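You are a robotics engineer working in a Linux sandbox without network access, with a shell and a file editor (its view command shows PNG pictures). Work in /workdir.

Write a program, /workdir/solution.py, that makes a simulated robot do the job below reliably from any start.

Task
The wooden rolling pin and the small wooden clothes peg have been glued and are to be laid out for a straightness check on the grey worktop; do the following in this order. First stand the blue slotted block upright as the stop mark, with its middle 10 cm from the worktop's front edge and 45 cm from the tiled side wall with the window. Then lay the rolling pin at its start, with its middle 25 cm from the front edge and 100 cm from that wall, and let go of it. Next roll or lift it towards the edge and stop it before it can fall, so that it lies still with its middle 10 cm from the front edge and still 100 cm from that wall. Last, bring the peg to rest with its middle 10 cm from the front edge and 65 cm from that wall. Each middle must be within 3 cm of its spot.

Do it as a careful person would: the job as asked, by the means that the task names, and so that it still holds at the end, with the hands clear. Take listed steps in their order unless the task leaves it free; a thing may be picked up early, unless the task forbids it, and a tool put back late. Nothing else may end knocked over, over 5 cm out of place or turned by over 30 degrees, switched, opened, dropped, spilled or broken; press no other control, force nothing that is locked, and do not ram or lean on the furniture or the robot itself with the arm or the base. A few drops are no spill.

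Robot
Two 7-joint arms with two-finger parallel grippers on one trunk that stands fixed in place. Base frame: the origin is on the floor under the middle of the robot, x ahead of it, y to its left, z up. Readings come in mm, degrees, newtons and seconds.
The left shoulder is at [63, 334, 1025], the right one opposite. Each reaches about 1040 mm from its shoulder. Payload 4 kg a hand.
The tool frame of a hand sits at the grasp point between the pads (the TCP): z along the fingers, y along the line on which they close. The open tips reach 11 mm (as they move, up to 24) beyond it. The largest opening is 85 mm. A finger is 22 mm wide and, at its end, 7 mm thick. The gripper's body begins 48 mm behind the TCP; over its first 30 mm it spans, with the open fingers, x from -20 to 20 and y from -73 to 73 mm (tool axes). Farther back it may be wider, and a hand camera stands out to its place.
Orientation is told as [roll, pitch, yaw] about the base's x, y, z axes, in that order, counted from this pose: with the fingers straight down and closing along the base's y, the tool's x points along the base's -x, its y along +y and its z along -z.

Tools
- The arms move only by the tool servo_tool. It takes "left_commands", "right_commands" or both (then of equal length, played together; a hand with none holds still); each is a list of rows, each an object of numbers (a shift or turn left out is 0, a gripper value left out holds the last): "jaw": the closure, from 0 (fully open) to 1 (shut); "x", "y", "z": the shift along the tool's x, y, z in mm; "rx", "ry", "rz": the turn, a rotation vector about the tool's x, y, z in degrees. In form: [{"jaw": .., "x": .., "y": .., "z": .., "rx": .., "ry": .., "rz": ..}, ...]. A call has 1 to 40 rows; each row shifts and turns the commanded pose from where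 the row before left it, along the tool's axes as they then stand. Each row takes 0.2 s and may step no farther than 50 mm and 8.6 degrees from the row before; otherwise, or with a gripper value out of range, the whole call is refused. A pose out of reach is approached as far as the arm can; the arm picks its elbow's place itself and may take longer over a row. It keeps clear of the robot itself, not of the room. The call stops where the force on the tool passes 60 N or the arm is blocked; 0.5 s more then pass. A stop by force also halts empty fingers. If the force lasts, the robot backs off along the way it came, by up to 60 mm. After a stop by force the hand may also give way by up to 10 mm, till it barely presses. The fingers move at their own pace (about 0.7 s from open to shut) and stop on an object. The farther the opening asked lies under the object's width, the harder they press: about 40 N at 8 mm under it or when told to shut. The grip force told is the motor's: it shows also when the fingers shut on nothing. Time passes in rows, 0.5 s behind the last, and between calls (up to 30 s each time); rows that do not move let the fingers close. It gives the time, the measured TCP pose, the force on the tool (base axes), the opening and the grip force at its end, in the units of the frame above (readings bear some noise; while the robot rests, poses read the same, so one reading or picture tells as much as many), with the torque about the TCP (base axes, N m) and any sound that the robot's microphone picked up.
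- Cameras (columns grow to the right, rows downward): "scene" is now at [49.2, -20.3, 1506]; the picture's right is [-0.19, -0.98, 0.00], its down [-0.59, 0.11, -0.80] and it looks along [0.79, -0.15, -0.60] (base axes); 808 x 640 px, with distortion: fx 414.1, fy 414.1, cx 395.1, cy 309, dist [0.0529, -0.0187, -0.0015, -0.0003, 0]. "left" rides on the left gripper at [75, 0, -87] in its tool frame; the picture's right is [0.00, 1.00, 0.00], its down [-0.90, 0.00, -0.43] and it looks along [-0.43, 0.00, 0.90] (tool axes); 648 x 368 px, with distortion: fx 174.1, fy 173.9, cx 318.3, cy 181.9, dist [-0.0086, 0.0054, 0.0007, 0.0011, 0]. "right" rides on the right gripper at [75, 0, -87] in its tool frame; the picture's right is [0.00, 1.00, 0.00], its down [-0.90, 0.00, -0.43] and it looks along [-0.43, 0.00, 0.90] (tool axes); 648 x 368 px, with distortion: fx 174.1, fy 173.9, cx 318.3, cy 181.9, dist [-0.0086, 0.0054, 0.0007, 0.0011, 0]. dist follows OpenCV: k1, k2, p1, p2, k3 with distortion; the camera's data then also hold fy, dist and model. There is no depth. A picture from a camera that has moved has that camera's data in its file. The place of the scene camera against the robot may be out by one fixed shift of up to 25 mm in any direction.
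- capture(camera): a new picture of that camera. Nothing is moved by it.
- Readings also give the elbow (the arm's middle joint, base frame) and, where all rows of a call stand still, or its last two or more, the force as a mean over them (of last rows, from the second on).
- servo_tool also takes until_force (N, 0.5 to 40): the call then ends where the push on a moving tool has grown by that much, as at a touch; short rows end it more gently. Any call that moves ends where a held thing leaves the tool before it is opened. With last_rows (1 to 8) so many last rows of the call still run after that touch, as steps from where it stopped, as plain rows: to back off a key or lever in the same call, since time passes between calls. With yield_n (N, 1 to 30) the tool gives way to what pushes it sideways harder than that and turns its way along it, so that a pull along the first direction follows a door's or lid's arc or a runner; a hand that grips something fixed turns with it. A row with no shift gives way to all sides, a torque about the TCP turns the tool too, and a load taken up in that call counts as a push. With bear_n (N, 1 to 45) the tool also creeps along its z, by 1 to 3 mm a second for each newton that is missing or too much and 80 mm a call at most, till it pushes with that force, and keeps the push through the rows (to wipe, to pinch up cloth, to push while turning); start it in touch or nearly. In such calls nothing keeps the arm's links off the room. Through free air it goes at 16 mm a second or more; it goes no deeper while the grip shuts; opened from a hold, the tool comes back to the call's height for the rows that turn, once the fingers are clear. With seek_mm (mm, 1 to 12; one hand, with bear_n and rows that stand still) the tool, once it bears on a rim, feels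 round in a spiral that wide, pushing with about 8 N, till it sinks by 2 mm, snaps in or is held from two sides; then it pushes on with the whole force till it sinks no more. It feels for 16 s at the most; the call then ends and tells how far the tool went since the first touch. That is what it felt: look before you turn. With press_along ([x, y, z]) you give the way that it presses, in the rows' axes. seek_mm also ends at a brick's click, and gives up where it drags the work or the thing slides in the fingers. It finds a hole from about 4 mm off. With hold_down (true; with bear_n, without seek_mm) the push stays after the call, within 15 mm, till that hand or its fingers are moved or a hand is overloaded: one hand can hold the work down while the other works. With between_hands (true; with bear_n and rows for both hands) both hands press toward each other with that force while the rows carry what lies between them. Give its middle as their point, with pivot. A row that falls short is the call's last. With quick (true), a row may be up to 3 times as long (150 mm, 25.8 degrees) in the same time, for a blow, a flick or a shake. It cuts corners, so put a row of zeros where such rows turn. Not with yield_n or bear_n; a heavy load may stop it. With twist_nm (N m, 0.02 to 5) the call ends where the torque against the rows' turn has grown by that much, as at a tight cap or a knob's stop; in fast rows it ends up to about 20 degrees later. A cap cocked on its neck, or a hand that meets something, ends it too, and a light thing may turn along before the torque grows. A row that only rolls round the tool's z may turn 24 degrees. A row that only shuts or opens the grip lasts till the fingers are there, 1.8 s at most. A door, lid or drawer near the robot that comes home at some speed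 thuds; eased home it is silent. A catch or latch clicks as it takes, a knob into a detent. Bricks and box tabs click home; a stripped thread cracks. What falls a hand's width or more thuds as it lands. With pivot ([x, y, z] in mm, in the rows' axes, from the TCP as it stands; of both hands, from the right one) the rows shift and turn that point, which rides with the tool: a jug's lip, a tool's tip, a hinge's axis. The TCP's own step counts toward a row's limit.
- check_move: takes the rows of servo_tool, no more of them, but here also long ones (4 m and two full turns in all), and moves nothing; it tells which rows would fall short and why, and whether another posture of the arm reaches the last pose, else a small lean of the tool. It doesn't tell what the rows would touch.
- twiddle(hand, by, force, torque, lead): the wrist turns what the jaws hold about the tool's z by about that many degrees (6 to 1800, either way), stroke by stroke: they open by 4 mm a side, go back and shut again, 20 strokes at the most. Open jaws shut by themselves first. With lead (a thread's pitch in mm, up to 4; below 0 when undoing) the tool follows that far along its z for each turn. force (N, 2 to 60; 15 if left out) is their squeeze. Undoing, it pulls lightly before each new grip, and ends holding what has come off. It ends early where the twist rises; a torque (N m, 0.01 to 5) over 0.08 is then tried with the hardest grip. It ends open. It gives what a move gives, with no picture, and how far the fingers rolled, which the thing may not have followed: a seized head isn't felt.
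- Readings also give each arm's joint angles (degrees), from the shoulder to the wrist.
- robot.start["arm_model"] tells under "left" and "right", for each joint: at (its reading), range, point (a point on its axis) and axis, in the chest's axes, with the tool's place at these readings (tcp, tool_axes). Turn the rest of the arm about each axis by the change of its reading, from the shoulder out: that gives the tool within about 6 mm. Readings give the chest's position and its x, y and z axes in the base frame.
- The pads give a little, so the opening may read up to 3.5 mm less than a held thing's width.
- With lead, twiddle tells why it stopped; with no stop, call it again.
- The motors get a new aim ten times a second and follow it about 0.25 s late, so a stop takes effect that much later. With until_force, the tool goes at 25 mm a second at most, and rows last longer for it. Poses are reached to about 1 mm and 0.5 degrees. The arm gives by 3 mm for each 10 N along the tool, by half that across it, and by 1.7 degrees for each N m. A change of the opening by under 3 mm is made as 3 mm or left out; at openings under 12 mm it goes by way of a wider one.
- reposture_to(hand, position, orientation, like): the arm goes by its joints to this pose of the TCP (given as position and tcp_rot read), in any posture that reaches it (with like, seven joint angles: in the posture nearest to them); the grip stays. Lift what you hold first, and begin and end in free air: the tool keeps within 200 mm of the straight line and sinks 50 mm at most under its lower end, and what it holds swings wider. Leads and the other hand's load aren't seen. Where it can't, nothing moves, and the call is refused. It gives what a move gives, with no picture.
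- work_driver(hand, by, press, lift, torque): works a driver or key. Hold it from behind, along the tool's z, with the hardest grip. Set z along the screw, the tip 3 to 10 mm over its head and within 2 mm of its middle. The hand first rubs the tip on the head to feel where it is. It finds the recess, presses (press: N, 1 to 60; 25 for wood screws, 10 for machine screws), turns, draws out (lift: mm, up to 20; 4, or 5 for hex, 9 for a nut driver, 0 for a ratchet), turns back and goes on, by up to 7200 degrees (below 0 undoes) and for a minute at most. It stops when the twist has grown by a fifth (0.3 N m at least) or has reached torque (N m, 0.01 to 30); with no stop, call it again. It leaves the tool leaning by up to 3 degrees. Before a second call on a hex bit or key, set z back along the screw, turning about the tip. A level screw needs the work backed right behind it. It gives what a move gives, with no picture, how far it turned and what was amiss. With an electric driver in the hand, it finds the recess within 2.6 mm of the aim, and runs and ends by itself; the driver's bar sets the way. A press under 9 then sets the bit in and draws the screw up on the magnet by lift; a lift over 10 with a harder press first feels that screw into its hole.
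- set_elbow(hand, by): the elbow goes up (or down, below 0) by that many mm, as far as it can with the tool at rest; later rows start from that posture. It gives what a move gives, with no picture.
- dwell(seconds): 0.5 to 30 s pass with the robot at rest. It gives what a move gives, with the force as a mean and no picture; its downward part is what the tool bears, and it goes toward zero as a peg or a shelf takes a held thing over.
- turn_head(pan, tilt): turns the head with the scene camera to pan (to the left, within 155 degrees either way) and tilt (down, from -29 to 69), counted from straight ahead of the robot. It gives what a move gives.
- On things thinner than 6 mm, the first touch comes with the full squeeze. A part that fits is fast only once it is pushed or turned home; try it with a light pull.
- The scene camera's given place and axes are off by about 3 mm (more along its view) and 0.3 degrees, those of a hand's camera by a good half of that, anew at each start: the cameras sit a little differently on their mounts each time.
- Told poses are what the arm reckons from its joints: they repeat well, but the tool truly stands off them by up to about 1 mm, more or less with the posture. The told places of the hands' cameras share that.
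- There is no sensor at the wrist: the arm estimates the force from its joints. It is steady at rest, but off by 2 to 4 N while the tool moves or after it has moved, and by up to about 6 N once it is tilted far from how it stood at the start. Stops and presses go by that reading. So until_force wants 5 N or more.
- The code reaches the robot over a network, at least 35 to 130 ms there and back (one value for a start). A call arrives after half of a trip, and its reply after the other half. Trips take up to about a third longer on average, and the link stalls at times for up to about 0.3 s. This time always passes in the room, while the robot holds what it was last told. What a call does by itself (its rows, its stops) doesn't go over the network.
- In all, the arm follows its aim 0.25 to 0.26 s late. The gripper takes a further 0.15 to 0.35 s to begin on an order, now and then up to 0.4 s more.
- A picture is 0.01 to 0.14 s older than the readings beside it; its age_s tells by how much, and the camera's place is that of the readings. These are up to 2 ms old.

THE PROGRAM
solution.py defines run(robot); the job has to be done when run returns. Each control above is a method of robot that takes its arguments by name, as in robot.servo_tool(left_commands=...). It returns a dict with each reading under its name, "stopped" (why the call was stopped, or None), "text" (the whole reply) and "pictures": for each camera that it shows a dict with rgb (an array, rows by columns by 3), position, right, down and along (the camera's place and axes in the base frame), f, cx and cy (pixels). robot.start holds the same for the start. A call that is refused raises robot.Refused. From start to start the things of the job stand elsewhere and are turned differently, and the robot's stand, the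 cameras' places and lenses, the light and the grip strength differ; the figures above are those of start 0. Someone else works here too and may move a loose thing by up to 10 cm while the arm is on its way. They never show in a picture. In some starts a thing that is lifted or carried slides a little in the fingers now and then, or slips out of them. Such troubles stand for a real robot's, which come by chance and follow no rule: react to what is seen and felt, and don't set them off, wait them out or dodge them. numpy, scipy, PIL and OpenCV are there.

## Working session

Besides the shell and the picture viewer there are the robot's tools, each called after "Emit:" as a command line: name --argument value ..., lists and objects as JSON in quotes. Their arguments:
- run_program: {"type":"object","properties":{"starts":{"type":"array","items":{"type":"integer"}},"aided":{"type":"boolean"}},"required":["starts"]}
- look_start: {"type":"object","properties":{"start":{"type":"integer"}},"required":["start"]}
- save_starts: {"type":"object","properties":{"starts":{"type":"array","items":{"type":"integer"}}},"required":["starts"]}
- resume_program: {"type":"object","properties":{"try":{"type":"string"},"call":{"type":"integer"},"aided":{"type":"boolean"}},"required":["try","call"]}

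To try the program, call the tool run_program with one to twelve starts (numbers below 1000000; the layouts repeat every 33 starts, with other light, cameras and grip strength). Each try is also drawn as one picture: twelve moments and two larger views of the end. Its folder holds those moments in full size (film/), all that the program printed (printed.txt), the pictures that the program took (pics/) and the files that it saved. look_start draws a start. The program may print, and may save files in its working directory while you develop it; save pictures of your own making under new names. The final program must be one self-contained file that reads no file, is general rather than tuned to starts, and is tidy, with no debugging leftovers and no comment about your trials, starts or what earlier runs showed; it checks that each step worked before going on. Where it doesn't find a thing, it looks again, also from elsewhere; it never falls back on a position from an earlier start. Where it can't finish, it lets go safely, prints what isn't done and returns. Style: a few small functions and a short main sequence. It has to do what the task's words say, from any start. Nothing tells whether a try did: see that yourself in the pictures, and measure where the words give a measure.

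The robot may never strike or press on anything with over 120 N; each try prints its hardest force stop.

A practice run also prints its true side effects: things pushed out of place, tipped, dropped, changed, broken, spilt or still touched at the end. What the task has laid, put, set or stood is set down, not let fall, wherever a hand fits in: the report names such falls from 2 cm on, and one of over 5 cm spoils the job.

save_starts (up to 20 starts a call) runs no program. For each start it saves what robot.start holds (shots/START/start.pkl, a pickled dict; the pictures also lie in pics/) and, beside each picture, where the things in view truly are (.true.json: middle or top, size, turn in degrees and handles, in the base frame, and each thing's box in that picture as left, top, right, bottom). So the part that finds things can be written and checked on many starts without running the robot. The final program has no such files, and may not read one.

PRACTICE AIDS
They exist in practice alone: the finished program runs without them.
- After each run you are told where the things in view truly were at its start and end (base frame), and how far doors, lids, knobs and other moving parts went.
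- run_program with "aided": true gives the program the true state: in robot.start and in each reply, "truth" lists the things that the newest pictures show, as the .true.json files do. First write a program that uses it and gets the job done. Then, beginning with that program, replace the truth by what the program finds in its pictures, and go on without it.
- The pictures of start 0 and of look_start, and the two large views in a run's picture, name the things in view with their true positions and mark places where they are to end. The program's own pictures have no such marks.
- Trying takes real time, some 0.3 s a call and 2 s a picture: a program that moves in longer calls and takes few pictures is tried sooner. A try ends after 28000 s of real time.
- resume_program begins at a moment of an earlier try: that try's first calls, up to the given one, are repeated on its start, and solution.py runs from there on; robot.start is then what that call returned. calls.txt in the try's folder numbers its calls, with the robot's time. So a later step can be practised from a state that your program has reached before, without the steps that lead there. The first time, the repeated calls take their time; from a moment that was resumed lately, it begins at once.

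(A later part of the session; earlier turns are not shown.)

Emit:
run_program --starts '[132,133,134,135,136,137,138,139,140,141,142]'

```text
start 132: the program ran to its end; ended at 263 s after 136 calls; force stops 0; side effects: none; picture: runs/014_start132/film.png
truly, at the start (base frame, mm): blue slotted block middle [887.0, -406.0, 1013.0], turned -90.0 degrees; grey worktop top [890.0, 150.0, 920.0], turned -90.0 degrees; rolling pin middle [893.0, -117.0, 948.0], turned 0.0 degrees; wooden dolly peg middle [614.0, -242.0, 927.0], turned -90.0 degrees
truly, at the end (base frame, mm): blue slotted block middle [643.0, -551.0, 1013.0], turned -90.0 degrees; grey worktop top [890.0, 150.0, 920.0], turned -90.0 degrees; rolling pin middle [646.0, 1.0, 948.0], turned -90.0 degrees; wooden dolly peg middle [645.0, -350.0, 927.0], turned -90.0 degrees
truly, parts that move: top baking drawer slides from 0 (shut) to 400 (open) mm: 0 at the start, 0 to 0 on the way, 0 at the end; second baking drawer slides from 0 (shut) to 400 (open) mm: 0 at the start, 0 to 0 on the way, 0 at the end; kitchen scale tare button slides from 0 (shut) to 2 (open) mm: -0 at the start, -0 to -0 on the way, -0 at the end
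Trying again, as the peg is not where it was expected.
Done.

start 133: the program ran to its end; ended at 266 s after 125 calls; force stops 0; side effects: none; picture: runs/014_start133/film.png
truly, at the start (base frame, mm): blue slotted block middle [1044.0, -469.0, 1013.0], turned -90.0 degrees; rolling pin middle [929.0, -118.0, 948.0], turned 0.0 degrees; wooden dolly peg middle [717.0, -399.0, 927.0], turned -90.0 degrees
truly, at the end (base frame, mm): blue slotted block middle [588.0, -503.0, 1013.0], turned -60.0 degrees; grey worktop top [840.0, 200.0, 920.0], turned -90.0 degrees; rolling pin middle [591.0, 55.0, 948.0], turned -90.0 degrees; wooden dolly peg middle [593.0, -302.0, 927.0], turned -90.0 degrees
truly, parts that move: dishwasher water valve turns from 0 (shut) to 180 (open) degrees: 180 at the start, 180 to 180 on the way, 180 at the end; top baking drawer slides from 0 (shut) to 400 (open) mm: 0 at the start, 0 to 0 on the way, 0 at the end; second baking drawer slides from 0 (shut) to 400 (open) mm: 0 at the start, 0 to 0 on the way, 0 at the end; kitchen scale tare button slides from 0 (shut) to 2 (open) mm: -0 at the start, -0 to -0 on the way, -0 at the end
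Done.

start 134: the program ran to its end; ended at 234 s after 117 calls; force stops 0; side effects: none; picture: runs/014_start134/film.png
truly, at the start (base frame, mm): blue slotted block middle [840.0, -785.0, 1013.0], turned -90.0 degrees; grey worktop top [740.0, 50.0, 920.0], turned -90.0 degrees; rolling pin middle [744.0, -99.0, 948.0], turned 0.0 degrees; wooden dolly peg middle [806.0, -466.0, 927.0], turned -90.0 degrees; orange half middle [715.0, 75.0, 949.0], turned -90.0 degrees; orange half middle [715.0, 155.0, 949.0], turned -90.0 degrees; beech serving board middle [755.0, 115.0, 926.0], turned -90.0 degrees; top baking drawer middle [633.0, 74.0, 793.0], slid to 0.0 (shut 0.0, open 400.0); orange half middle [793.0, 75.0, 949.0], turned -90.0 degrees; orange half middle [793.0, 155.0, 949.0], turned -90.0 degrees
truly, at the end (base frame, mm): blue slotted block middle [492.0, -647.0, 1013.0], turned -90.0 degrees; grey worktop top [740.0, 50.0, 920.0], turned -90.0 degrees; rolling pin middle [496.0, -91.0, 948.0], turned -90.0 degrees; wooden dolly peg middle [494.0, -447.0, 927.0], turned -90.0 degrees
truly, parts that move: top baking drawer slides from 0 (shut) to 400 (open) mm: 0 at the start, 0 to 0 on the way, 0 at the end; second baking drawer slides from 0 (shut) to 400 (open) mm: 0 at the start, 0 to 0 on the way, 0 at the end; kitchen scale tare button slides from 0 (shut) to 2 (open) mm: -0 at the start, -0 to -0 on the way, -0 at the end
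Trying again, as the peg is not where it was expected.
Done.

start 135: the program ran to its end; ended at 214 s after 103 calls; force stops 0; side effects: none; picture: runs/014_start135/film.png
truly, at the start (base frame, mm): blue slotted block middle [823.0, -731.0, 1013.0], turned -90.0 degrees; grey worktop top [890.0, 150.0, 920.0], turned -90.0 degrees; rolling pin middle [944.0, -201.0, 948.0], turned 0.0 degrees; wooden dolly peg middle [739.0, -432.0, 927.0], turned -90.0 degrees
truly, at the end (base frame, mm): blue slotted block middle [646.0, -549.0, 1013.0], turned -89.0 degrees; grey worktop top [890.0, 150.0, 920.0], turned -90.0 degrees; rolling pin middle [644.0, 5.0, 948.0], turned -90.0 degrees; wooden dolly peg middle [646.0, -349.0, 927.0], turned -90.0 degrees
truly, parts that move: dishwasher water valve turns from 0 (shut) to 180 (open) degrees: 180 at the start, 180 to 180 on the way, 180 at the end; top baking drawer slides from 0 (shut) to 400 (open) mm: 0 at the start, 0 to 0 on the way, 0 at the end; second baking drawer slides from 0 (shut) to 400 (open) mm: 0 at the start, 0 to 0 on the way, 0 at the end; kitchen scale tare button slides from 0 (shut) to 2 (open) mm: -0 at the start, -0 to -0 on the way, -0 at the end
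Done.

start 136: the program ran to its end; ended at 217 s after 103 calls; force stops 0; side effects: none; picture: runs/014_start136/film.png
truly, at the start (base frame, mm): blue slotted block middle [912.0, 249.0, 1013.0], turned -45.0 degrees; grey worktop top [488.0, 700.0, 920.0], turned -45.0 degrees; rolling pin middle [823.0, 488.0, 948.0], turned 45.0 degrees; wooden dolly peg middle [946.0, 387.0, 927.0], turned -45.0 degrees; orange half middle [453.0, 700.0, 949.0], turned -45.0 degrees; orange half middle [396.0, 757.0, 949.0], turned -45.0 degrees; beech serving board middle [453.0, 757.0, 926.0], turned -45.0 degrees
truly, at the end (base frame, mm): blue slotted block middle [806.0, 34.0, 1013.0], turned -74.0 degrees; grey worktop top [488.0, 700.0, 920.0], turned -45.0 degrees; rolling pin middle [413.0, 425.0, 948.0], turned -45.0 degrees; wooden dolly peg middle [664.0, 175.0, 927.0], turned -45.0 degrees
truly, parts that move: top baking drawer slides from 0 (shut) to 400 (open) mm: 0 at the start, 0 to 0 on the way, 0 at the end; second baking drawer slides from 0 (shut) to 400 (open) mm: 0 at the start, 0 to 0 on the way, 0 at the end; kitchen scale tare button slides from 0 (shut) to 2 (open) mm: -0 at the start, -0 to -0 on the way, -0 at the end
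Done.

start 137: the program ran to its end; ended at 224 s after 105 calls; force stops 0; side effects: none; picture: runs/014_start137/film.png
truly, at the start (base frame, mm): blue slotted block middle [755.0, -477.0, 1013.0], turned -90.0 degrees; grey worktop top [840.0, 100.0, 920.0], turned -90.0 degrees; rolling pin middle [950.0, -146.0, 948.0], turned 0.0 degrees; wooden dolly peg middle [928.0, -497.0, 927.0], turned -90.0 degrees; orange half middle [815.0, 125.0, 949.0], turned -90.0 degrees; orange half middle [815.0, 205.0, 949.0], turned -90.0 degrees; top baking drawer middle [733.0, 124.0, 793.0], slid to 0.0 (shut 0.0, open 400.0); beech serving board middle [855.0, 165.0, 926.0], turned -90.0 degrees; orange half middle [893.0, 125.0, 949.0], turned -90.0 degrees; orange half middle [893.0, 205.0, 949.0], turned -90.0 degrees
truly, at the end (base frame, mm): blue slotted block middle [596.0, -597.0, 1013.0], turned -89.0 degrees; grey worktop top [840.0, 100.0, 920.0], turned -90.0 degrees; rolling pin middle [593.0, -44.0, 948.0], turned -90.0 degrees; wooden dolly peg middle [595.0, -397.0, 927.0], turned -89.0 degrees
truly, parts that move: top baking drawer slides from 0 (shut) to 400 (open) mm: 0 at the start, 0 to 0 on the way, 0 at the end; dishwasher water valve turns from 0 (shut) to 180 (open) degrees: 180 at the start, 180 to 180 on the way, 180 at the end; second baking drawer slides from 0 (shut) to 400 (open) mm: 0 at the start, 0 to 0 on the way, 0 at the end; kitchen scale tare button slides from 0 (shut) to 2 (open) mm: -0 at the start, -0 to -0 on the way, -0 at the end
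Done.

start 138: the program ran to its end; ended at 219 s after 104 calls; force stops 0; side effects: none; picture: runs/014_start138/film.png
truly, at the start (base frame, mm): blue slotted block middle [856.0, -433.0, 1013.0], turned -90.0 degrees; grey worktop top [890.0, 100.0, 920.0], turned -90.0 degrees; rolling pin middle [899.0, -209.0, 948.0], turned 0.0 degrees; wooden dolly peg middle [639.0, -480.0, 927.0], turned -90.0 degrees
truly, at the end (base frame, mm): blue slotted block middle [644.0, -597.0, 1013.0], turned -90.0 degrees; grey worktop top [890.0, 100.0, 920.0], turned -90.0 degrees; rolling pin middle [645.0, -48.0, 948.0], turned -90.0 degrees; wooden dolly peg middle [645.0, -397.0, 927.0], turned -90.0 degrees
truly, parts that move: top baking drawer slides from 0 (shut) to 400 (open) mm: 0 at the start, 0 to 0 on the way, 0 at the end; second baking drawer slides from 0 (shut) to 400 (open) mm: 0 at the start, 0 to 0 on the way, 0 at the end; kitchen scale tare button slides from 0 (shut) to 2 (open) mm: -0 at the start, -0 to -0 on the way, -0 at the end; upper dishwasher rack slides from 0 (shut) to 440 (open) mm: 400 at the start, 400 to 400 on the way, 400 at the end
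Done.

start 139: the program ran to its end; ended at 214 s after 104 calls; force stops 0; side effects: none; picture: runs/014_start139/film.png
truly, at the start (base frame, mm): blue slotted block middle [687.0, -653.0, 1013.0], turned -90.0 degrees; grey worktop top [840.0, 150.0, 920.0], turned -90.0 degrees; rolling pin middle [970.0, -172.0, 948.0], turned 0.0 degrees; wooden dolly peg middle [642.0, -270.0, 927.0], turned -90.0 degrees; orange half middle [815.0, 175.0, 949.0], turned -90.0 degrees
truly, at the end (base frame, mm): blue slotted block middle [591.0, -548.0, 1013.0], turned -89.0 degrees; grey worktop top [840.0, 150.0, 920.0], turned -90.0 degrees; rolling pin middle [593.0, 9.0, 948.0], turned -90.0 degrees; wooden dolly peg middle [593.0, -348.0, 927.0], turned -90.0 degrees
truly, parts that move: top baking drawer slides from 0 (shut) to 400 (open) mm: 0 at the start, 0 to 0 on the way, 0 at the end; second baking drawer slides from 0 (shut) to 400 (open) mm: 0 at the start, 0 to 0 on the way, 0 at the end; kitchen scale tare button slides from 0 (shut) to 2 (open) mm: -0 at the start, -0 to -0 on the way, -0 at the end
Done.

start 140: the program ran to its end; ended at 240 s after 116 calls; force stops 0; side effects: none; picture: runs/014_start140/film.png
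truly, at the start (base frame, mm): blue slotted block middle [874.0, -794.0, 1013.0], turned -90.0 degrees; grey worktop top [840.0, 150.0, 920.0], turned -90.0 degrees; rolling pin middle [818.0, -205.0, 948.0], turned 0.0 degrees; wooden dolly peg middle [906.0, -370.0, 927.0], turned -90.0 degrees
truly, at the end (base frame, mm): blue slotted block middle [593.0, -552.0, 1013.0], turned -91.0 degrees; grey worktop top [840.0, 150.0, 920.0], turned -90.0 degrees; rolling pin middle [590.0, 0.0, 948.0], turned -89.0 degrees; wooden dolly peg middle [593.0, -352.0, 927.0], turned -90.0 degrees
truly, parts that move: top baking drawer slides from 0 (shut) to 400 (open) mm: 0 at the start, 0 to 0 on the way, 0 at the end; second baking drawer slides from 0 (shut) to 400 (open) mm: 0 at the start, 0 to 0 on the way, 0 at the end; kitchen scale tare button slides from 0 (shut) to 2 (open) mm: -0 at the start, -0 to -0 on the way, -0 at the end
Trying again, as the peg is out of sight.
Done.

start 141: the program ran to its end; ended at 221 s after 109 calls; force stops 0; side effects: none; picture: runs/014_start141/film.png
truly, at the start (base frame, mm): blue slotted block middle [651.0, -663.0, 1013.0], turned -90.0 degrees; grey worktop top [840.0, 150.0, 920.0], turned -90.0 degrees; rolling pin middle [932.0, 39.0, 948.0], turned 0.0 degrees; wooden dolly peg middle [653.0, -417.0, 927.0], turned -90.0 degrees; dishwasher water valve middle [297.0, -928.0, 1029.0], turned to 180.0 degrees (shut 0.0, open 180.0); orange half middle [815.0, 175.0, 949.0], turned -90.0 degrees; orange half middle [815.0, 255.0, 949.0], turned -90.0 degrees; top baking drawer middle [733.0, 174.0, 793.0], slid to 0.0 (shut 0.0, open 400.0); beech serving board middle [855.0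, 215.0, 926.0], turned -90.0 degrees; orange half middle [893.0, 175.0, 949.0], turned -90.0 degrees
truly, at the end (base frame, mm): blue slotted block middle [595.0, -550.0, 1013.0], turned -90.0 degrees; grey worktop top [840.0, 150.0, 920.0], turned -90.0 degrees; rolling pin middle [596.0, 0.0, 948.0], turned -90.0 degrees; wooden dolly peg middle [596.0, -350.0, 927.0], turned -90.0 degrees
truly, parts that move: dishwasher water valve turns from 0 (shut) to 180 (open) degrees: 180 at the start, 180 to 180 on the way, 180 at the end; top baking drawer slides from 0 (shut) to 400 (open) mm: 0 at the start, 0 to 0 on the way, 0 at the end; kitchen scale tare button slides from 0 (shut) to 2 (open) mm: -0 at the start, -0 to -0 on the way, -0 at the end; second baking drawer slides from 0 (shut) to 400 (open) mm: 0 at the start, 0 to 0 on the way, 0 at the end
Trying again, as the peg is not where it was expected.
Done.

start 142: the program ran to its end; ended at 213 s after 104 calls; force stops 0; side effects: none; picture: runs/014_start142/film.png
truly, at the start (base frame, mm): blue slotted block middle [940.0, -627.0, 1013.0], turned -90.0 degrees; grey worktop top [840.0, 150.0, 920.0], turned -90.0 degrees; rolling pin middle [843.0, -205.0, 948.0], turned 0.0 degrees; wooden dolly peg middle [920.0, -261.0, 927.0], turned -90.0 degrees
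truly, at the end (base frame, mm): blue slotted block middle [593.0, -548.0, 1013.0], turned -89.0 degrees; grey worktop top [840.0, 150.0, 920.0], turned -90.0 degrees; rolling pin middle [590.0, 7.0, 948.0], turned -90.0 degrees; wooden dolly peg middle [594.0, -348.0, 927.0], turned -90.0 degrees
truly, parts that move: dishwasher water valve turns from 0 (shut) to 180 (open) degrees: 180 at the start, 180 to 180 on the way, 180 at the end; top baking drawer slides from 0 (shut) to 400 (open) mm: 0 at the start, 0 to 0 on the way, 0 at the end; second baking drawer slides from 0 (shut) to 400 (open) mm: 0 at the start, 0 to 0 on the way, 0 at the end; kitchen scale tare button slides from 0 (shut) to 2 (open) mm: -0 at the start, -0 to -0 on the way, -0 at the end
Done.
```

View /workdir/runs/014_start136/film.png

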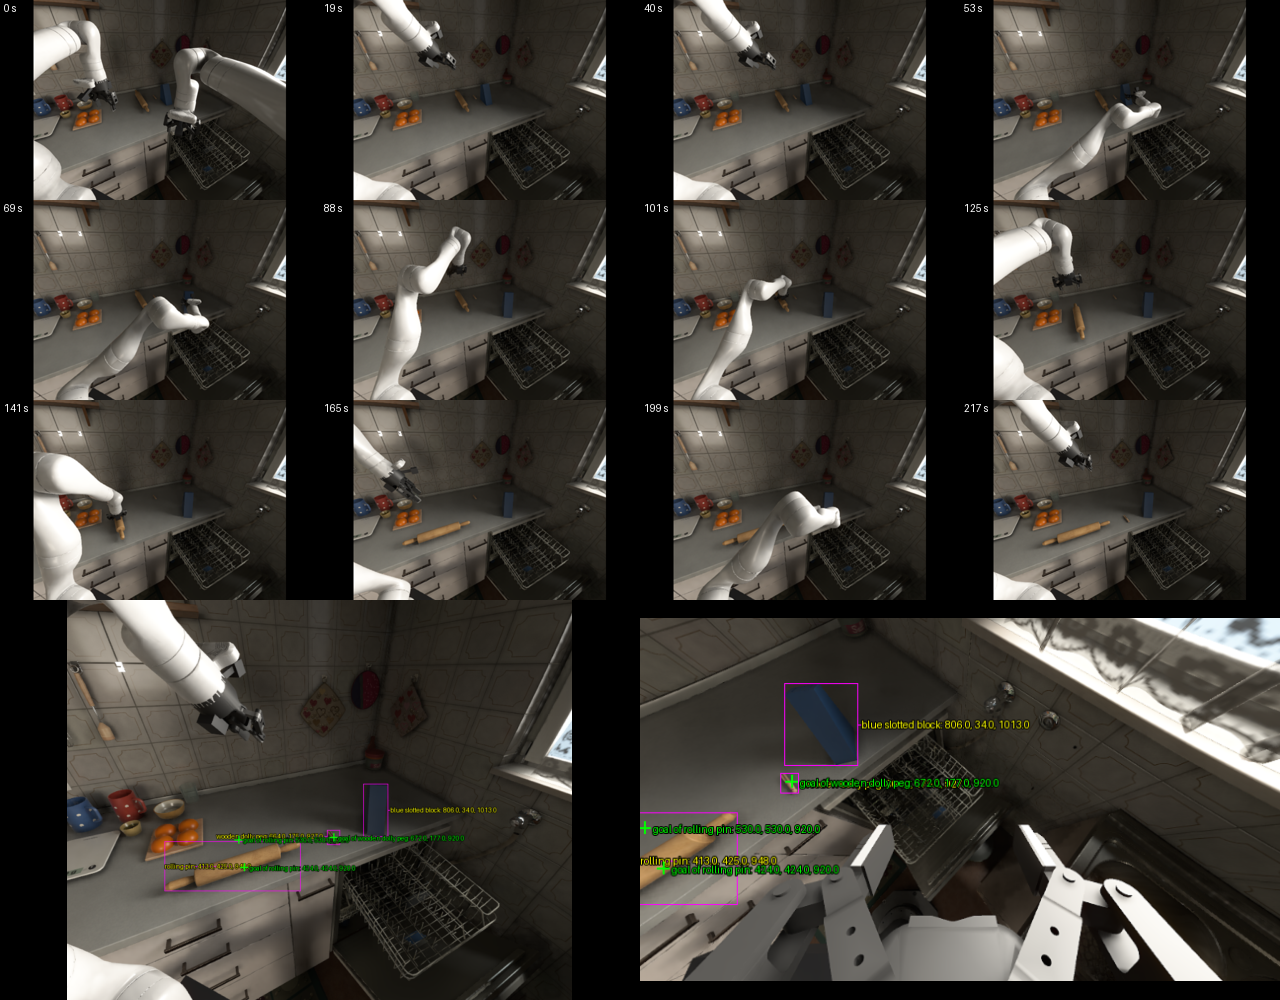

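Emit:
run_program --starts '[143,144,145,146,147,148,149,150,151,152,153]'

```text
start 143: the program ran to its end; ended at 250 s after 126 calls; force stops 0; side effects: none; picture: runs/015_start143/film.png
truly, at the start (base frame, mm): blue slotted block middle [730.0, -735.0, 1013.0], turned -90.0 degrees; grey worktop top [740.0, 50.0, 920.0], turned -90.0 degrees; rolling pin middle [740.0, -115.0, 948.0], turned 0.0 degrees; wooden dolly peg middle [472.0, -343.0, 927.0], turned -90.0 degrees; orange half middle [715.0, 75.0, 949.0], turned -90.0 degrees; orange half middle [715.0, 155.0, 949.0], turned -90.0 degrees; top baking drawer middle [633.0, 74.0, 793.0], slid to 0.0 (shut 0.0, open 400.0)
truly, at the end (base frame, mm): blue slotted block middle [491.0, -646.0, 1013.0], turned -90.0 degrees; grey worktop top [740.0, 50.0, 920.0], turned -90.0 degrees; rolling pin middle [496.0, -87.0, 948.0], turned -90.0 degrees; wooden dolly peg middle [493.0, -447.0, 927.0], turned -90.0 degrees
truly, parts that move: top baking drawer slides from 0 (shut) to 400 (open) mm: 0 at the start, 0 to 0 on the way, 0 at the end; second baking drawer slides from 0 (shut) to 400 (open) mm: 0 at the start, 0 to 0 on the way, 0 at the end; kitchen scale tare button slides from 0 (shut) to 2 (open) mm: -0 at the start, -0 to -0 on the way, -0 at the end
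Done.

start 144: the program ran to its end; ended at 220 s after 103 calls; force stops 0; side effects: none; picture: runs/015_start144/film.png
truly, at the start (base frame, mm): blue slotted block middle [890.0, 2.0, 1013.0], turned -45.0 degrees; grey worktop top [452.0, 736.0, 920.0], turned -45.0 degrees; rolling pin middle [676.0, 654.0, 948.0], turned 45.0 degrees; wooden dolly peg middle [884.0, 514.0, 927.0], turned -45.0 degrees; orange half middle [417.0, 736.0, 949.0], turned -45.0 degrees
truly, at the end (base frame, mm): blue slotted block middle [772.0, 70.0, 1013.0], turned -44.0 degrees; grey worktop top [452.0, 736.0, 920.0], turned -45.0 degrees; rolling pin middle [379.0, 461.0, 948.0], turned -45.0 degrees; wooden dolly peg middle [629.0, 206.0, 927.0], turned -45.0 degrees
truly, parts that move: dishwasher water valve turns from 0 (shut) to 180 (open) degrees: 180 at the start, 180 to 180 on the way, 180 at the end; top baking drawer slides from 0 (shut) to 400 (open) mm: 0 at the start, 0 to 0 on the way, 0 at the end; second baking drawer slides from 0 (shut) to 400 (open) mm: 0 at the start, 0 to 0 on the way, 0 at the end
Done.

start 145: the program ran to its end; ended at 216 s after 105 calls; force stops 0; side effects: none; picture: runs/015_start145/film.png
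truly, at the start (base frame, mm): blue slotted block middle [938.0, 123.0, 1013.0], turned -45.0 degrees; grey worktop top [488.0, 629.0, 920.0], turned -45.0 degrees; rolling pin middle [754.0, 393.0, 948.0], turned 45.0 degrees; wooden dolly peg middle [785.0, 151.0, 927.0], turned -45.0 degrees; orange half middle [453.0, 629.0, 949.0], turned -45.0 degrees
truly, at the end (base frame, mm): blue slotted block middle [808.0, -35.0, 1013.0], turned -45.0 degrees; grey worktop top [488.0, 629.0, 920.0], turned -45.0 degrees; rolling pin middle [420.0, 353.0, 948.0], turned -45.0 degrees; wooden dolly peg middle [667.0, 107.0, 927.0], turned -45.0 degrees
truly, parts that move: dishwasher water valve turns from 0 (shut) to 180 (open) degrees: 180 at the start, 180 to 180 on the way, 180 at the end; top baking drawer slides from 0 (shut) to 400 (open) mm: 0 at the start, 0 to 0 on the way, 0 at the end; second baking drawer slides from 0 (shut) to 400 (open) mm: 0 at the start, 0 to 0 on the way, 0 at the end
Done.

start 146: the program ran to its end; ended at 253 s after 126 calls; force stops 0; side effects: none; picture: runs/015_start146/film.png
truly, at the start (base frame, mm): blue slotted block middle [1033.0, -423.0, 1013.0], turned -90.0 degrees; grey worktop top [840.0, 150.0, 920.0], turned -90.0 degrees; rolling pin middle [951.0, -58.0, 948.0], turned 0.0 degrees; wooden dolly peg middle [839.0, -406.0, 927.0], turned -90.0 degrees
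truly, at the end (base frame, mm): blue slotted block middle [589.0, -545.0, 1013.0], turned -89.0 degrees; grey worktop top [840.0, 150.0, 920.0], turned -90.0 degrees; rolling pin middle [596.0, 6.0, 948.0], turned -90.0 degrees; wooden dolly peg middle [595.0, -346.0, 927.0], turned -90.0 degrees
truly, parts that move: dishwasher water valve turns from 0 (shut) to 180 (open) degrees: 180 at the start, 180 to 180 on the way, 180 at the end; top baking drawer slides from 0 (shut) to 400 (open) mm: 0 at the start, 0 to 0 on the way, 0 at the end; second baking drawer slides from 0 (shut) to 400 (open) mm: 0 at the start, 0 to 0 on the way, 0 at the end; kitchen scale tare button slides from 0 (shut) to 2 (open) mm: -0 at the start, -0 to -0 on the way, -0 at the end
Done.

start 147: the program ran to its end; ended at 215 s after 103 calls; force stops 0; side effects: none; picture: runs/015_start147/film.png
truly, at the start (base frame, mm): blue slotted block middle [874.0, -529.0, 1013.0], turned -90.0 degrees; grey worktop top [840.0, 200.0, 920.0], turned -90.0 degrees; rolling pin middle [824.0, -169.0, 948.0], turned 0.0 degrees; wooden dolly peg middle [728.0, -241.0, 927.0], turned -90.0 degrees
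truly, at the end (base frame, mm): blue slotted block middle [591.0, -493.0, 1013.0], turned -90.0 degrees; grey worktop top [840.0, 200.0, 920.0], turned -90.0 degrees; rolling pin middle [592.0, 59.0, 948.0], turned -90.0 degrees; wooden dolly peg middle [594.0, -293.0, 927.0], turned -90.0 degrees
truly, parts that move: dishwasher water valve turns from 0 (shut) to 180 (open) degrees: 180 at the start, 180 to 180 on the way, 180 at the end; top baking drawer slides from 0 (shut) to 400 (open) mm: 0 at the start, 0 to 0 on the way, 0 at the end; second baking drawer slides from 0 (shut) to 400 (open) mm: 0 at the start, 0 to 0 on the way, 0 at the end; kitchen scale tare button slides from 0 (shut) to 2 (open) mm: -0 at the start, -0 to -0 on the way, -0 at the end
Done.

start 148: the program ran to its end; ended at 285 s after 140 calls; force stops 0; side effects: none; picture: runs/015_start148/film.png
truly, at the start (base frame, mm): blue slotted block middle [1017.0, -604.0, 1013.0], turned -90.0 degrees; grey worktop top [840.0, 150.0, 920.0], turned -90.0 degrees; rolling pin middle [886.0, -157.0, 948.0], turned 0.0 degrees; wooden dolly peg middle [703.0, -431.0, 927.0], turned -90.0 degrees
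truly, at the end (base frame, mm): blue slotted block middle [595.0, -545.0, 1013.0], turned -59.0 degrees; grey worktop top [840.0, 150.0, 920.0], turned -90.0 degrees; rolling pin middle [596.0, 9.0, 948.0], turned -90.0 degrees; wooden dolly peg middle [594.0, -346.0, 927.0], turned -90.0 degrees
truly, parts that move: dishwasher water valve turns from 0 (shut) to 180 (open) degrees: 180 at the start, 180 to 180 on the way, 180 at the end; top baking drawer slides from 0 (shut) to 400 (open) mm: 0 at the start, 0 to 0 on the way, 0 at the end; second baking drawer slides from 0 (shut) to 400 (open) mm: 0 at the start, 0 to 0 on the way, 0 at the end; kitchen scale tare button slides from 0 (shut) to 2 (open) mm: -0 at the start, -0 to -0 on the way, -0 at the end
Trying again, as the rolling pin is not where it was expected.
Trying again, as the peg is not where it was expected.
Done.

start 149: the program ran to its end; ended at 233 s after 116 calls; force stops 0; side effects: none; picture: runs/015_start149/film.png
truly, at the start (base frame, mm): blue slotted block middle [605.0, -640.0, 1013.0], turned -90.0 degrees; grey worktop top [740.0, 50.0, 920.0], turned -90.0 degrees; rolling pin middle [703.0, -203.0, 948.0], turned 0.0 degrees; wooden dolly peg middle [887.0, -436.0, 927.0], turned -90.0 degrees; orange half middle [715.0, 75.0, 949.0], turned -90.0 degrees; dishwasher water valve middle [197.0, -1028.0, 1029.0], turned to 180.0 degrees (shut 0.0, open 180.0); orange half middle [715.0, 155.0, 949.0], turned -90.0 degrees; beech serving board middle [755.0, 115.0, 926.0], turned -90.0 degrees; orange half middle [793.0, 75.0, 949.0], turned -90.0 degrees; orange half middle [793.0, 155.0, 949.0], turned -90.0 degrees; top baking drawer middle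 [633.0, 74.0, 793.0], slid to 0.0 (shut 0.0, open 400.0)
truly, at the end (base frame, mm): blue slotted block middle [493.0, -650.0, 1013.0], turned -90.0 degrees; grey worktop top [740.0, 50.0, 920.0], turned -90.0 degrees; rolling pin middle [492.0, -95.0, 948.0], turned -90.0 degrees; wooden dolly peg middle [494.0, -449.0, 927.0], turned -90.0 degrees
truly, parts that move: dishwasher water valve turns from 0 (shut) to 180 (open) degrees: 180 at the start, 180 to 180 on the way, 180 at the end; top baking drawer slides from 0 (shut) to 400 (open) mm: 0 at the start, 0 to 0 on the way, 0 at the end; second baking drawer slides from 0 (shut) to 400 (open) mm: 0 at the start, 0 to 0 on the way, 0 at the end; kitchen scale tare button slides from 0 (shut) to 2 (open) mm: -0 at the start, -0 to -0 on the way, -0 at the end
Trying again, as the peg is not where it was expected.
Done.

start 150: the program ran to its end; ended at 212 s after 104 calls; force stops 0; side effects: none; picture: runs/015_start150/film.png
truly, at the start (base frame, mm): blue slotted block middle [742.0, -577.0, 1013.0], turned -90.0 degrees; grey worktop top [740.0, 50.0, 920.0], turned -90.0 degrees; rolling pin middle [780.0, -283.0, 948.0], turned 0.0 degrees; wooden dolly peg middle [443.0, -368.0, 927.0], turned -90.0 degrees; orange half middle [715.0, 75.0, 949.0], turned -90.0 degrees; orange half middle [715.0, 155.0, 949.0], turned -90.0 degrees; top baking drawer middle [633.0, 74.0, 793.0], slid to 0.0 (shut 0.0, open 400.0)
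truly, at the end (base frame, mm): blue slotted block middle [495.0, -653.0, 1013.0], turned -89.0 degrees; grey worktop top [740.0, 50.0, 920.0], turned -90.0 degrees; rolling pin middle [494.0, -104.0, 948.0], turned -90.0 degrees; wooden dolly peg middle [494.0, -453.0, 927.0], turned -90.0 degrees
truly, parts that move: top baking drawer slides from 0 (shut) to 400 (open) mm: 0 at the start, 0 to 0 on the way, 0 at the end; dishwasher water valve turns from 0 (shut) to 180 (open) degrees: 180 at the start, 180 to 180 on the way, 180 at the end; second baking drawer slides from 0 (shut) to 400 (open) mm: 0 at the start, 0 to 0 on the way, 0 at the end; kitchen scale tare button slides from 0 (shut) to 2 (open) mm: -0 at the start, -0 to -0 on the way, -0 at the end
Done.

start 151: the program ran to its end; ended at 302 s after 147 calls; force stops 0; side effects: none; picture: runs/015_start151/film.png
truly, at the start (base frame, mm): blue slotted block middle [1029.0, -474.0, 1013.0], turned -90.0 degrees; grey worktop top [840.0, 150.0, 920.0], turned -90.0 degrees; rolling pin middle [865.0, -351.0, 948.0], turned 0.0 degrees; wooden dolly peg middle [600.0, -228.0, 927.0], turned -90.0 degrees
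truly, at the end (base frame, mm): blue slotted block middle [593.0, -548.0, 1013.0], turned -89.0 degrees; grey worktop top [840.0, 150.0, 920.0], turned -90.0 degrees; rolling pin middle [592.0, 1.0, 948.0], turned -90.0 degrees; wooden dolly peg middle [594.0, -348.0, 927.0], turned -90.0 degrees
truly, parts that move: dishwasher water valve turns from 0 (shut) to 180 (open) degrees: 180 at the start, 180 to 180 on the way, 180 at the end; top baking drawer slides from 0 (shut) to 400 (open) mm: 0 at the start, 0 to 0 on the way, 0 at the end; second baking drawer slides from 0 (shut) to 400 (open) mm: 0 at the start, 0 to 0 on the way, 0 at the end; kitchen scale tare button slides from 0 (shut) to 2 (open) mm: -0 at the start, -0 to -0 on the way, -0 at the end
Done.

start 152: the program ran to its end; ended at 244 s after 124 calls; force stops 0; side effects: none; picture: runs/015_start152/film.png
truly, at the start (base frame, mm): blue slotted block middle [856.0, -374.0, 1013.0], turned -90.0 degrees; grey worktop top [840.0, 200.0, 920.0], turned -90.0 degrees; rolling pin middle [894.0, -24.0, 948.0], turned 0.0 degrees; wooden dolly peg middle [832.0, -243.0, 927.0], turned -90.0 degrees; orange half middle [815.0, 225.0, 949.0], turned -90.0 degrees
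truly, at the end (base frame, mm): blue slotted block middle [600.0, -496.0, 1013.0], turned -89.0 degrees; grey worktop top [840.0, 200.0, 920.0], turned -90.0 degrees; rolling pin middle [594.0, 55.0, 948.0], turned -90.0 degrees; wooden dolly peg middle [593.0, -296.0, 927.0], turned -90.0 degrees
truly, parts that move: top baking drawer slides from 0 (shut) to 400 (open) mm: 0 at the start, 0 to 0 on the way, 0 at the end; second baking drawer slides from 0 (shut) to 400 (open) mm: 0 at the start, 0 to 0 on the way, 0 at the end; kitchen scale tare button slides from 0 (shut) to 2 (open) mm: -0 at the start, -0 to -0 on the way, -0 at the end
Trying again, as the peg has slipped or is held up.
Done.

start 153: the program ran to its end; ended at 249 s after 125 calls; force stops 0; side effects: none; picture: runs/015_start153/film.png
truly, at the start (base frame, mm): blue slotted block middle [774.0, -604.0, 1013.0], turned -90.0 degrees; grey worktop top [840.0, 150.0, 920.0], turned -90.0 degrees; rolling pin middle [823.0, -291.0, 948.0], turned 0.0 degrees; wooden dolly peg middle [846.0, -421.0, 927.0], turned -90.0 degrees
truly, at the end (base frame, mm): blue slotted block middle [590.0, -549.0, 1013.0], turned -90.0 degrees; grey worktop top [840.0, 150.0, 920.0], turned -90.0 degrees; rolling pin middle [594.0, -11.0, 948.0], turned -89.0 degrees; wooden dolly peg middle [596.0, -349.0, 927.0], turned -90.0 degrees
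truly, parts that move: top baking drawer slides from 0 (shut) to 400 (open) mm: 0 at the start, 0 to 0 on the way, 0 at the end; second baking drawer slides from 0 (shut) to 400 (open) mm: 0 at the start, 0 to 0 on the way, 0 at the end; kitchen scale tare button slides from 0 (shut) to 2 (open) mm: -0 at the start, -0 to -0 on the way, -0 at the end
Done.
```

Emit:
run_program --starts '[154,155,156,157,158,159,160,161,162,163,164]'

```text
start 154: the program ran to its end; ended at 216 s after 104 calls; force stops 0; side effects: none; picture: runs/016_start154/film.png
truly, at the start (base frame, mm): blue slotted block middle [710.0, -429.0, 1013.0], turned -90.0 degrees; rolling pin middle [821.0, -107.0, 948.0], turned 0.0 degrees; wooden dolly peg middle [978.0, -271.0, 927.0], turned -90.0 degrees
truly, at the end (base frame, mm): blue slotted block middle [593.0, -544.0, 1013.0], turned -90.0 degrees; grey worktop top [840.0, 150.0, 920.0], turned -90.0 degrees; rolling pin middle [591.0, 7.0, 948.0], turned -90.0 degrees; wooden dolly peg middle [593.0, -345.0, 927.0], turned -89.0 degrees
truly, parts that move: top baking drawer slides from 0 (shut) to 400 (open) mm: 0 at the start, 0 to 0 on the way, 0 at the end; second baking drawer slides from 0 (shut) to 400 (open) mm: 0 at the start, 0 to 0 on the way, 0 at the end; kitchen scale tare button slides from 0 (shut) to 2 (open) mm: -0 at the start, -0 to -0 on the way, -0 at the end
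Done.

start 155: the program ran to its end; ended at 212 s after 105 calls; force stops 0; side effects: none; picture: runs/016_start155/film.png
truly, at the start (base frame, mm): blue slotted block middle [863.0, 5.0, 1013.0], turned -45.0 degrees; grey worktop top [559.0, 559.0, 920.0], turned -45.0 degrees; rolling pin middle [816.0, 489.0, 948.0], turned 45.0 degrees; wooden dolly peg middle [914.0, 147.0, 927.0], turned -45.0 degrees
truly, at the end (base frame, mm): blue slotted block middle [879.0, -111.0, 1013.0], turned -44.0 degrees; grey worktop top [559.0, 559.0, 920.0], turned -45.0 degrees; rolling pin middle [485.0, 287.0, 948.0], turned -44.0 degrees; wooden dolly peg middle [739.0, 32.0, 927.0], turned -45.0 degrees
truly, parts that move: dishwasher water valve turns from 0 (shut) to 180 (open) degrees: 180 at the start, 180 to 180 on the way, 180 at the end; top baking drawer slides from 0 (shut) to 400 (open) mm: 0 at the start, 0 to 0 on the way, 0 at the end; second baking drawer slides from 0 (shut) to 400 (open) mm: 0 at the start, 0 to 0 on the way, 0 at the end
Done.

start 156: the program ran to its end; ended at 225 s after 115 calls; force stops 0; side effects: none; picture: runs/016_start156/film.png
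truly, at the start (base frame, mm): blue slotted block middle [710.0, -371.0, 1013.0], turned -90.0 degrees; grey worktop top [840.0, 150.0, 920.0], turned -90.0 degrees; rolling pin middle [954.0, -161.0, 948.0], turned 0.0 degrees; wooden dolly peg middle [746.0, -309.0, 927.0], turned -90.0 degrees
truly, at the end (base frame, mm): blue slotted block middle [594.0, -551.0, 1013.0], turned -90.0 degrees; grey worktop top [840.0, 150.0, 920.0], turned -90.0 degrees; rolling pin middle [595.0, 3.0, 948.0], turned -90.0 degrees; wooden dolly peg middle [593.0, -351.0, 927.0], turned -90.0 degrees
truly, parts that move: dishwasher water valve turns from 0 (shut) to 180 (open) degrees: 180 at the start, 180 to 180 on the way, 180 at the end; top baking drawer slides from 0 (shut) to 400 (open) mm: 0 at the start, 0 to 0 on the way, 0 at the end; second baking drawer slides from 0 (shut) to 400 (open) mm: 0 at the start, 0 to 0 on the way, 0 at the end; kitchen scale tare button slides from 0 (shut) to 2 (open) mm: -0 at the start, -0 to -0 on the way, -0 at the end
Trying again, as the peg is not where it was expected.
Done.

start 157: the program ran to its end; ended at 212 s after 104 calls; force stops 0; side effects: none; picture: runs/016_start157/film.png
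truly, at the start (base frame, mm): blue slotted block middle [1012.0, -419.0, 1013.0], turned -90.0 degrees; grey worktop top [840.0, 200.0, 920.0], turned -90.0 degrees; rolling pin middle [888.0, 35.0, 948.0], turned 0.0 degrees; wooden dolly peg middle [862.0, -292.0, 927.0], turned -90.0 degrees; orange half middle [815.0, 225.0, 949.0], turned -90.0 degrees
truly, at the end (base frame, mm): blue slotted block middle [596.0, -501.0, 1013.0], turned -90.0 degrees; grey worktop top [840.0, 200.0, 920.0], turned -90.0 degrees; rolling pin middle [594.0, 53.0, 948.0], turned -90.0 degrees; wooden dolly peg middle [593.0, -300.0, 927.0], turned -90.0 degrees
truly, parts that move: dishwasher water valve turns from 0 (shut) to 180 (open) degrees: 180 at the start, 180 to 180 on the way, 180 at the end; top baking drawer slides from 0 (shut) to 400 (open) mm: 0 at the start, 0 to 0 on the way, 0 at the end; second baking drawer slides from 0 (shut) to 400 (open) mm: 0 at the start, 0 to 0 on the way, 0 at the end; kitchen scale tare button slides from 0 (shut) to 2 (open) mm: -0 at the start, -0 to -0 on the way, -0 at the end
Done.

start 158: the program ran to its end; ended at 202 s after 104 calls; force stops 0; side effects: none; picture: runs/016_start158/film.png
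truly, at the start (base frame, mm): blue slotted block middle [556.0, -720.0, 1013.0], turned -90.0 degrees; grey worktop top [740.0, 50.0, 920.0], turned -90.0 degrees; rolling pin middle [725.0, -168.0, 948.0], turned 0.0 degrees; wooden dolly peg middle [805.0, -583.0, 927.0], turned -90.0 degrees; dishwasher water valve middle [197.0, -1028.0, 1029.0], turned to 180.0 degrees (shut 0.0, open 180.0); orange half middle [715.0, 75.0, 949.0], turned -90.0 degrees
truly, at the end (base frame, mm): blue slotted block middle [500.0, -648.0, 1013.0], turned -91.0 degrees; grey worktop top [740.0, 50.0, 920.0], turned -90.0 degrees; rolling pin middle [494.0, -98.0, 948.0], turned -90.0 degrees; wooden dolly peg middle [495.0, -449.0, 927.0], turned -90.0 degrees
truly, parts that move: dishwasher water valve turns from 0 (shut) to 180 (open) degrees: 180 at the start, 180 to 180 on the way, 180 at the end; top baking drawer slides from 0 (shut) to 400 (open) mm: 0 at the start, 0 to 0 on the way, 0 at the end; second baking drawer slides from 0 (shut) to 400 (open) mm: 0 at the start, 0 to 0 on the way, 0 at the end; kitchen scale tare button slides from 0 (shut) to 2 (open) mm: -0 at the start, -0 to -0 on the way, -0 at the end
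Done.

start 159: the program ran to its end; ended at 207 s after 103 calls; force stops 0; side effects: none; picture: runs/016_start159/film.png
truly, at the start (base frame, mm): blue slotted block middle [697.0, -702.0, 1013.0], turned -90.0 degrees; grey worktop top [840.0, 100.0, 920.0], turned -90.0 degrees; rolling pin middle [936.0, -120.0, 948.0], turned 0.0 degrees; wooden dolly peg middle [854.0, -416.0, 927.0], turned -90.0 degrees; dishwasher water valve middle [297.0, -978.0, 1029.0], turned to 180.0 degrees (shut 0.0, open 180.0)
truly, at the end (base frame, mm): blue slotted block middle [593.0, -598.0, 1013.0], turned -90.0 degrees; grey worktop top [840.0, 100.0, 920.0], turned -90.0 degrees; rolling pin middle [593.0, -44.0, 948.0], turned -90.0 degrees; wooden dolly peg middle [594.0, -397.0, 927.0], turned -90.0 degrees
truly, parts that move: dishwasher water valve turns from 0 (shut) to 180 (open) degrees: 180 at the start, 180 to 180 on the way, 180 at the end; top baking drawer slides from 0 (shut) to 400 (open) mm: 0 at the start, 0 to 0 on the way, 0 at the end; second baking drawer slides from 0 (shut) to 400 (open) mm: 0 at the start, 0 to 0 on the way, 0 at the end; kitchen scale tare button slides from 0 (shut) to 2 (open) mm: -0 at the start, -0 to -0 on the way, -0 at the end
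Done.

start 160: the program ran to its end; ended at 344 s after 180 calls; force stops 0; side effects: none; picture: runs/016_start160/film.png
truly, at the start (base frame, mm): blue slotted block middle [814.0, -846.0, 1013.0], turned -90.0 degrees; grey worktop top [740.0, 50.0, 920.0], turned -90.0 degrees; rolling pin middle [755.0, -220.0, 948.0], turned 0.0 degrees; wooden dolly peg middle [682.0, -369.0, 927.0], turned -90.0 degrees; orange half middle [715.0, 75.0, 949.0], turned -90.0 degrees; orange half middle [715.0, 155.0, 949.0], turned -90.0 degrees; dishwasher water valve middle [197.0, -1028.0, 1029.0], turned to 180.0 degrees (shut 0.0, open 180.0); beech serving board middle [755.0, 115.0, 926.0], turned -90.0 degrees; orange half middle [793.0, 75.0, 949.0], turned -90.0 degrees; top baking drawer middle [633.0, 74.0, 793.0], slid to 0.0 (shut 0.0, open 400.0); orange half middle [793.0, 155.0, 949.0], turned -90.0 degrees
truly, at the end (base frame, mm): blue slotted block middle [499.0, -648.0, 1013.0], turned -90.0 degrees; grey worktop top [740.0, 50.0, 920.0], turned -90.0 degrees; rolling pin middle [494.0, -97.0, 948.0], turned -90.0 degrees; wooden dolly peg middle [492.0, -449.0, 927.0], turned -90.0 degrees
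truly, parts that move: dishwasher water valve turns from 0 (shut) to 180 (open) degrees: 180 at the start, 180 to 180 on the way, 180 at the end; top baking drawer slides from 0 (shut) to 400 (open) mm: 0 at the start, 0 to 0 on the way, 0 at the end; second baking drawer slides from 0 (shut) to 400 (open) mm: 0 at the start, 0 to 0 on the way, 0 at the end; kitchen scale tare button slides from 0 (shut) to 2 (open) mm: -0 at the start, -0 to -0 on the way, -0 at the end
Trying again, as the peg has slipped or is held up.
Trying again, as the peg is out of sight.
Trying again, as the peg has slipped or is held up.
Done.

start 161: the program ran to its end; ended at 237 s after 118 calls; force stops 0; side effects: none; picture: runs/016_start161/film.png
truly, at the start (base frame, mm): blue slotted block middle [823.0, -699.0, 1013.0], turned -90.0 degrees; grey worktop top [740.0, 50.0, 920.0], turned -90.0 degrees; rolling pin middle [709.0, -257.0, 948.0], turned 0.0 degrees; wooden dolly peg middle [596.0, -344.0, 927.0], turned -90.0 degrees; orange half middle [715.0, 75.0, 949.0], turned -90.0 degrees; orange half middle [715.0, 155.0, 949.0], turned -90.0 degrees; beech serving board middle [755.0, 115.0, 926.0], turned -90.0 degrees; orange half middle [793.0, 75.0, 949.0], turned -90.0 degrees
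truly, at the end (base frame, mm): blue slotted block middle [491.0, -646.0, 1013.0], turned -89.0 degrees; grey worktop top [740.0, 50.0, 920.0], turned -90.0 degrees; rolling pin middle [495.0, -102.0, 948.0], turned -90.0 degrees; wooden dolly peg middle [492.0, -446.0, 927.0], turned -90.0 degrees
truly, parts that move: dishwasher water valve turns from 0 (shut) to 180 (open) degrees: 180 at the start, 180 to 180 on the way, 180 at the end; top baking drawer slides from 0 (shut) to 400 (open) mm: 0 at the start, 0 to 0 on the way, 0 at the end; second baking drawer slides from 0 (shut) to 400 (open) mm: 0 at the start, 0 to 0 on the way, 0 at the end; kitchen scale tare button slides from 0 (shut) to 2 (open) mm: -0 at the start, -0 to -0 on the way, -0 at the end
Trying again, as the peg is out of sight.
Done.

start 162: the program ran to its end; ended at 244 s after 126 calls; force stops 0; side effects: none; picture: runs/016_start162/film.png
truly, at the start (base frame, mm): blue slotted block middle [759.0, -731.0, 1013.0], turned -90.0 degrees; grey worktop top [840.0, 150.0, 920.0], turned -90.0 degrees; rolling pin middle [830.0, -132.0, 948.0], turned 0.0 degrees; wooden dolly peg middle [584.0, -274.0, 927.0], turned -90.0 degrees; dishwasher water valve middle [297.0, -928.0, 1029.0], turned to 180.0 degrees (shut 0.0, open 180.0)
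truly, at the end (base frame, mm): blue slotted block middle [601.0, -548.0, 1013.0], turned -90.0 degrees; grey worktop top [840.0, 150.0, 920.0], turned -90.0 degrees; rolling pin middle [595.0, 6.0, 948.0], turned -90.0 degrees; wooden dolly peg middle [595.0, -347.0, 927.0], turned -90.0 degrees
truly, parts that move: dishwasher water valve turns from 0 (shut) to 180 (open) degrees: 180 at the start, 180 to 180 on the way, 180 at the end; top baking drawer slides from 0 (shut) to 400 (open) mm: 0 at the start, 0 to 0 on the way, 0 at the end; second baking drawer slides from 0 (shut) to 400 (open) mm: 0 at the start, 0 to 0 on the way, 0 at the end; kitchen scale tare button slides from 0 (shut) to 2 (open) mm: -0 at the start, -0 to -0 on the way, -0 at the end
Done.

start 163: the program ran to its end; ended at 232 s after 121 calls; force stops 0; side effects: none; picture: runs/016_start163/film.png
truly, at the start (base frame, mm): blue slotted block middle [709.0, -475.0, 1013.0], turned -90.0 degrees; grey worktop top [840.0, 150.0, 920.0], turned -90.0 degrees; rolling pin middle [960.0, -171.0, 948.0], turned 0.0 degrees; wooden dolly peg middle [816.0, -384.0, 927.0], turned -90.0 degrees
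truly, at the end (base frame, mm): blue slotted block middle [594.0, -550.0, 1013.0], turned -89.0 degrees; grey worktop top [840.0, 150.0, 920.0], turned -90.0 degrees; rolling pin middle [595.0, 4.0, 948.0], turned -91.0 degrees; wooden dolly peg middle [593.0, -349.0, 927.0], turned -90.0 degrees
truly, parts that move: top baking drawer slides from 0 (shut) to 400 (open) mm: 0 at the start, 0 to 0 on the way, 0 at the end; second baking drawer slides from 0 (shut) to 400 (open) mm: 0 at the start, 0 to 0 on the way, 0 at the end; kitchen scale tare button slides from 0 (shut) to 2 (open) mm: -0 at the start, -0 to -0 on the way, -0 at the end
Trying again, as the peg is not where it was expected.
Done.

start 164: the program ran to its end; ended at 204 s after 104 calls; force stops 0; side effects: none; picture: runs/016_start164/film.png
truly, at the start (base frame, mm): blue slotted block middle [935.0, -324.0, 1013.0], turned -90.0 degrees; grey worktop top [840.0, 200.0, 920.0], turned -90.0 degrees; rolling pin middle [842.0, 48.0, 948.0], turned 0.0 degrees; wooden dolly peg middle [888.0, -237.0, 927.0], turned -90.0 degrees
truly, at the end (base frame, mm): blue slotted block middle [600.0, -503.0, 1013.0], turned -90.0 degrees; grey worktop top [840.0, 200.0, 920.0], turned -90.0 degrees; rolling pin middle [594.0, 52.0, 948.0], turned -90.0 degrees; wooden dolly peg middle [594.0, -303.0, 927.0], turned -90.0 degrees
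truly, parts that move: top baking drawer slides from 0 (shut) to 400 (open) mm: 0 at the start, 0 to 0 on the way, 0 at the end; second baking drawer slides from 0 (shut) to 400 (open) mm: 0 at the start, 0 to 0 on the way, 0 at the end; kitchen scale tare button slides from 0 (shut) to 2 (open) mm: -0 at the start, -0 to -0 on the way, -0 at the end
Done.
```

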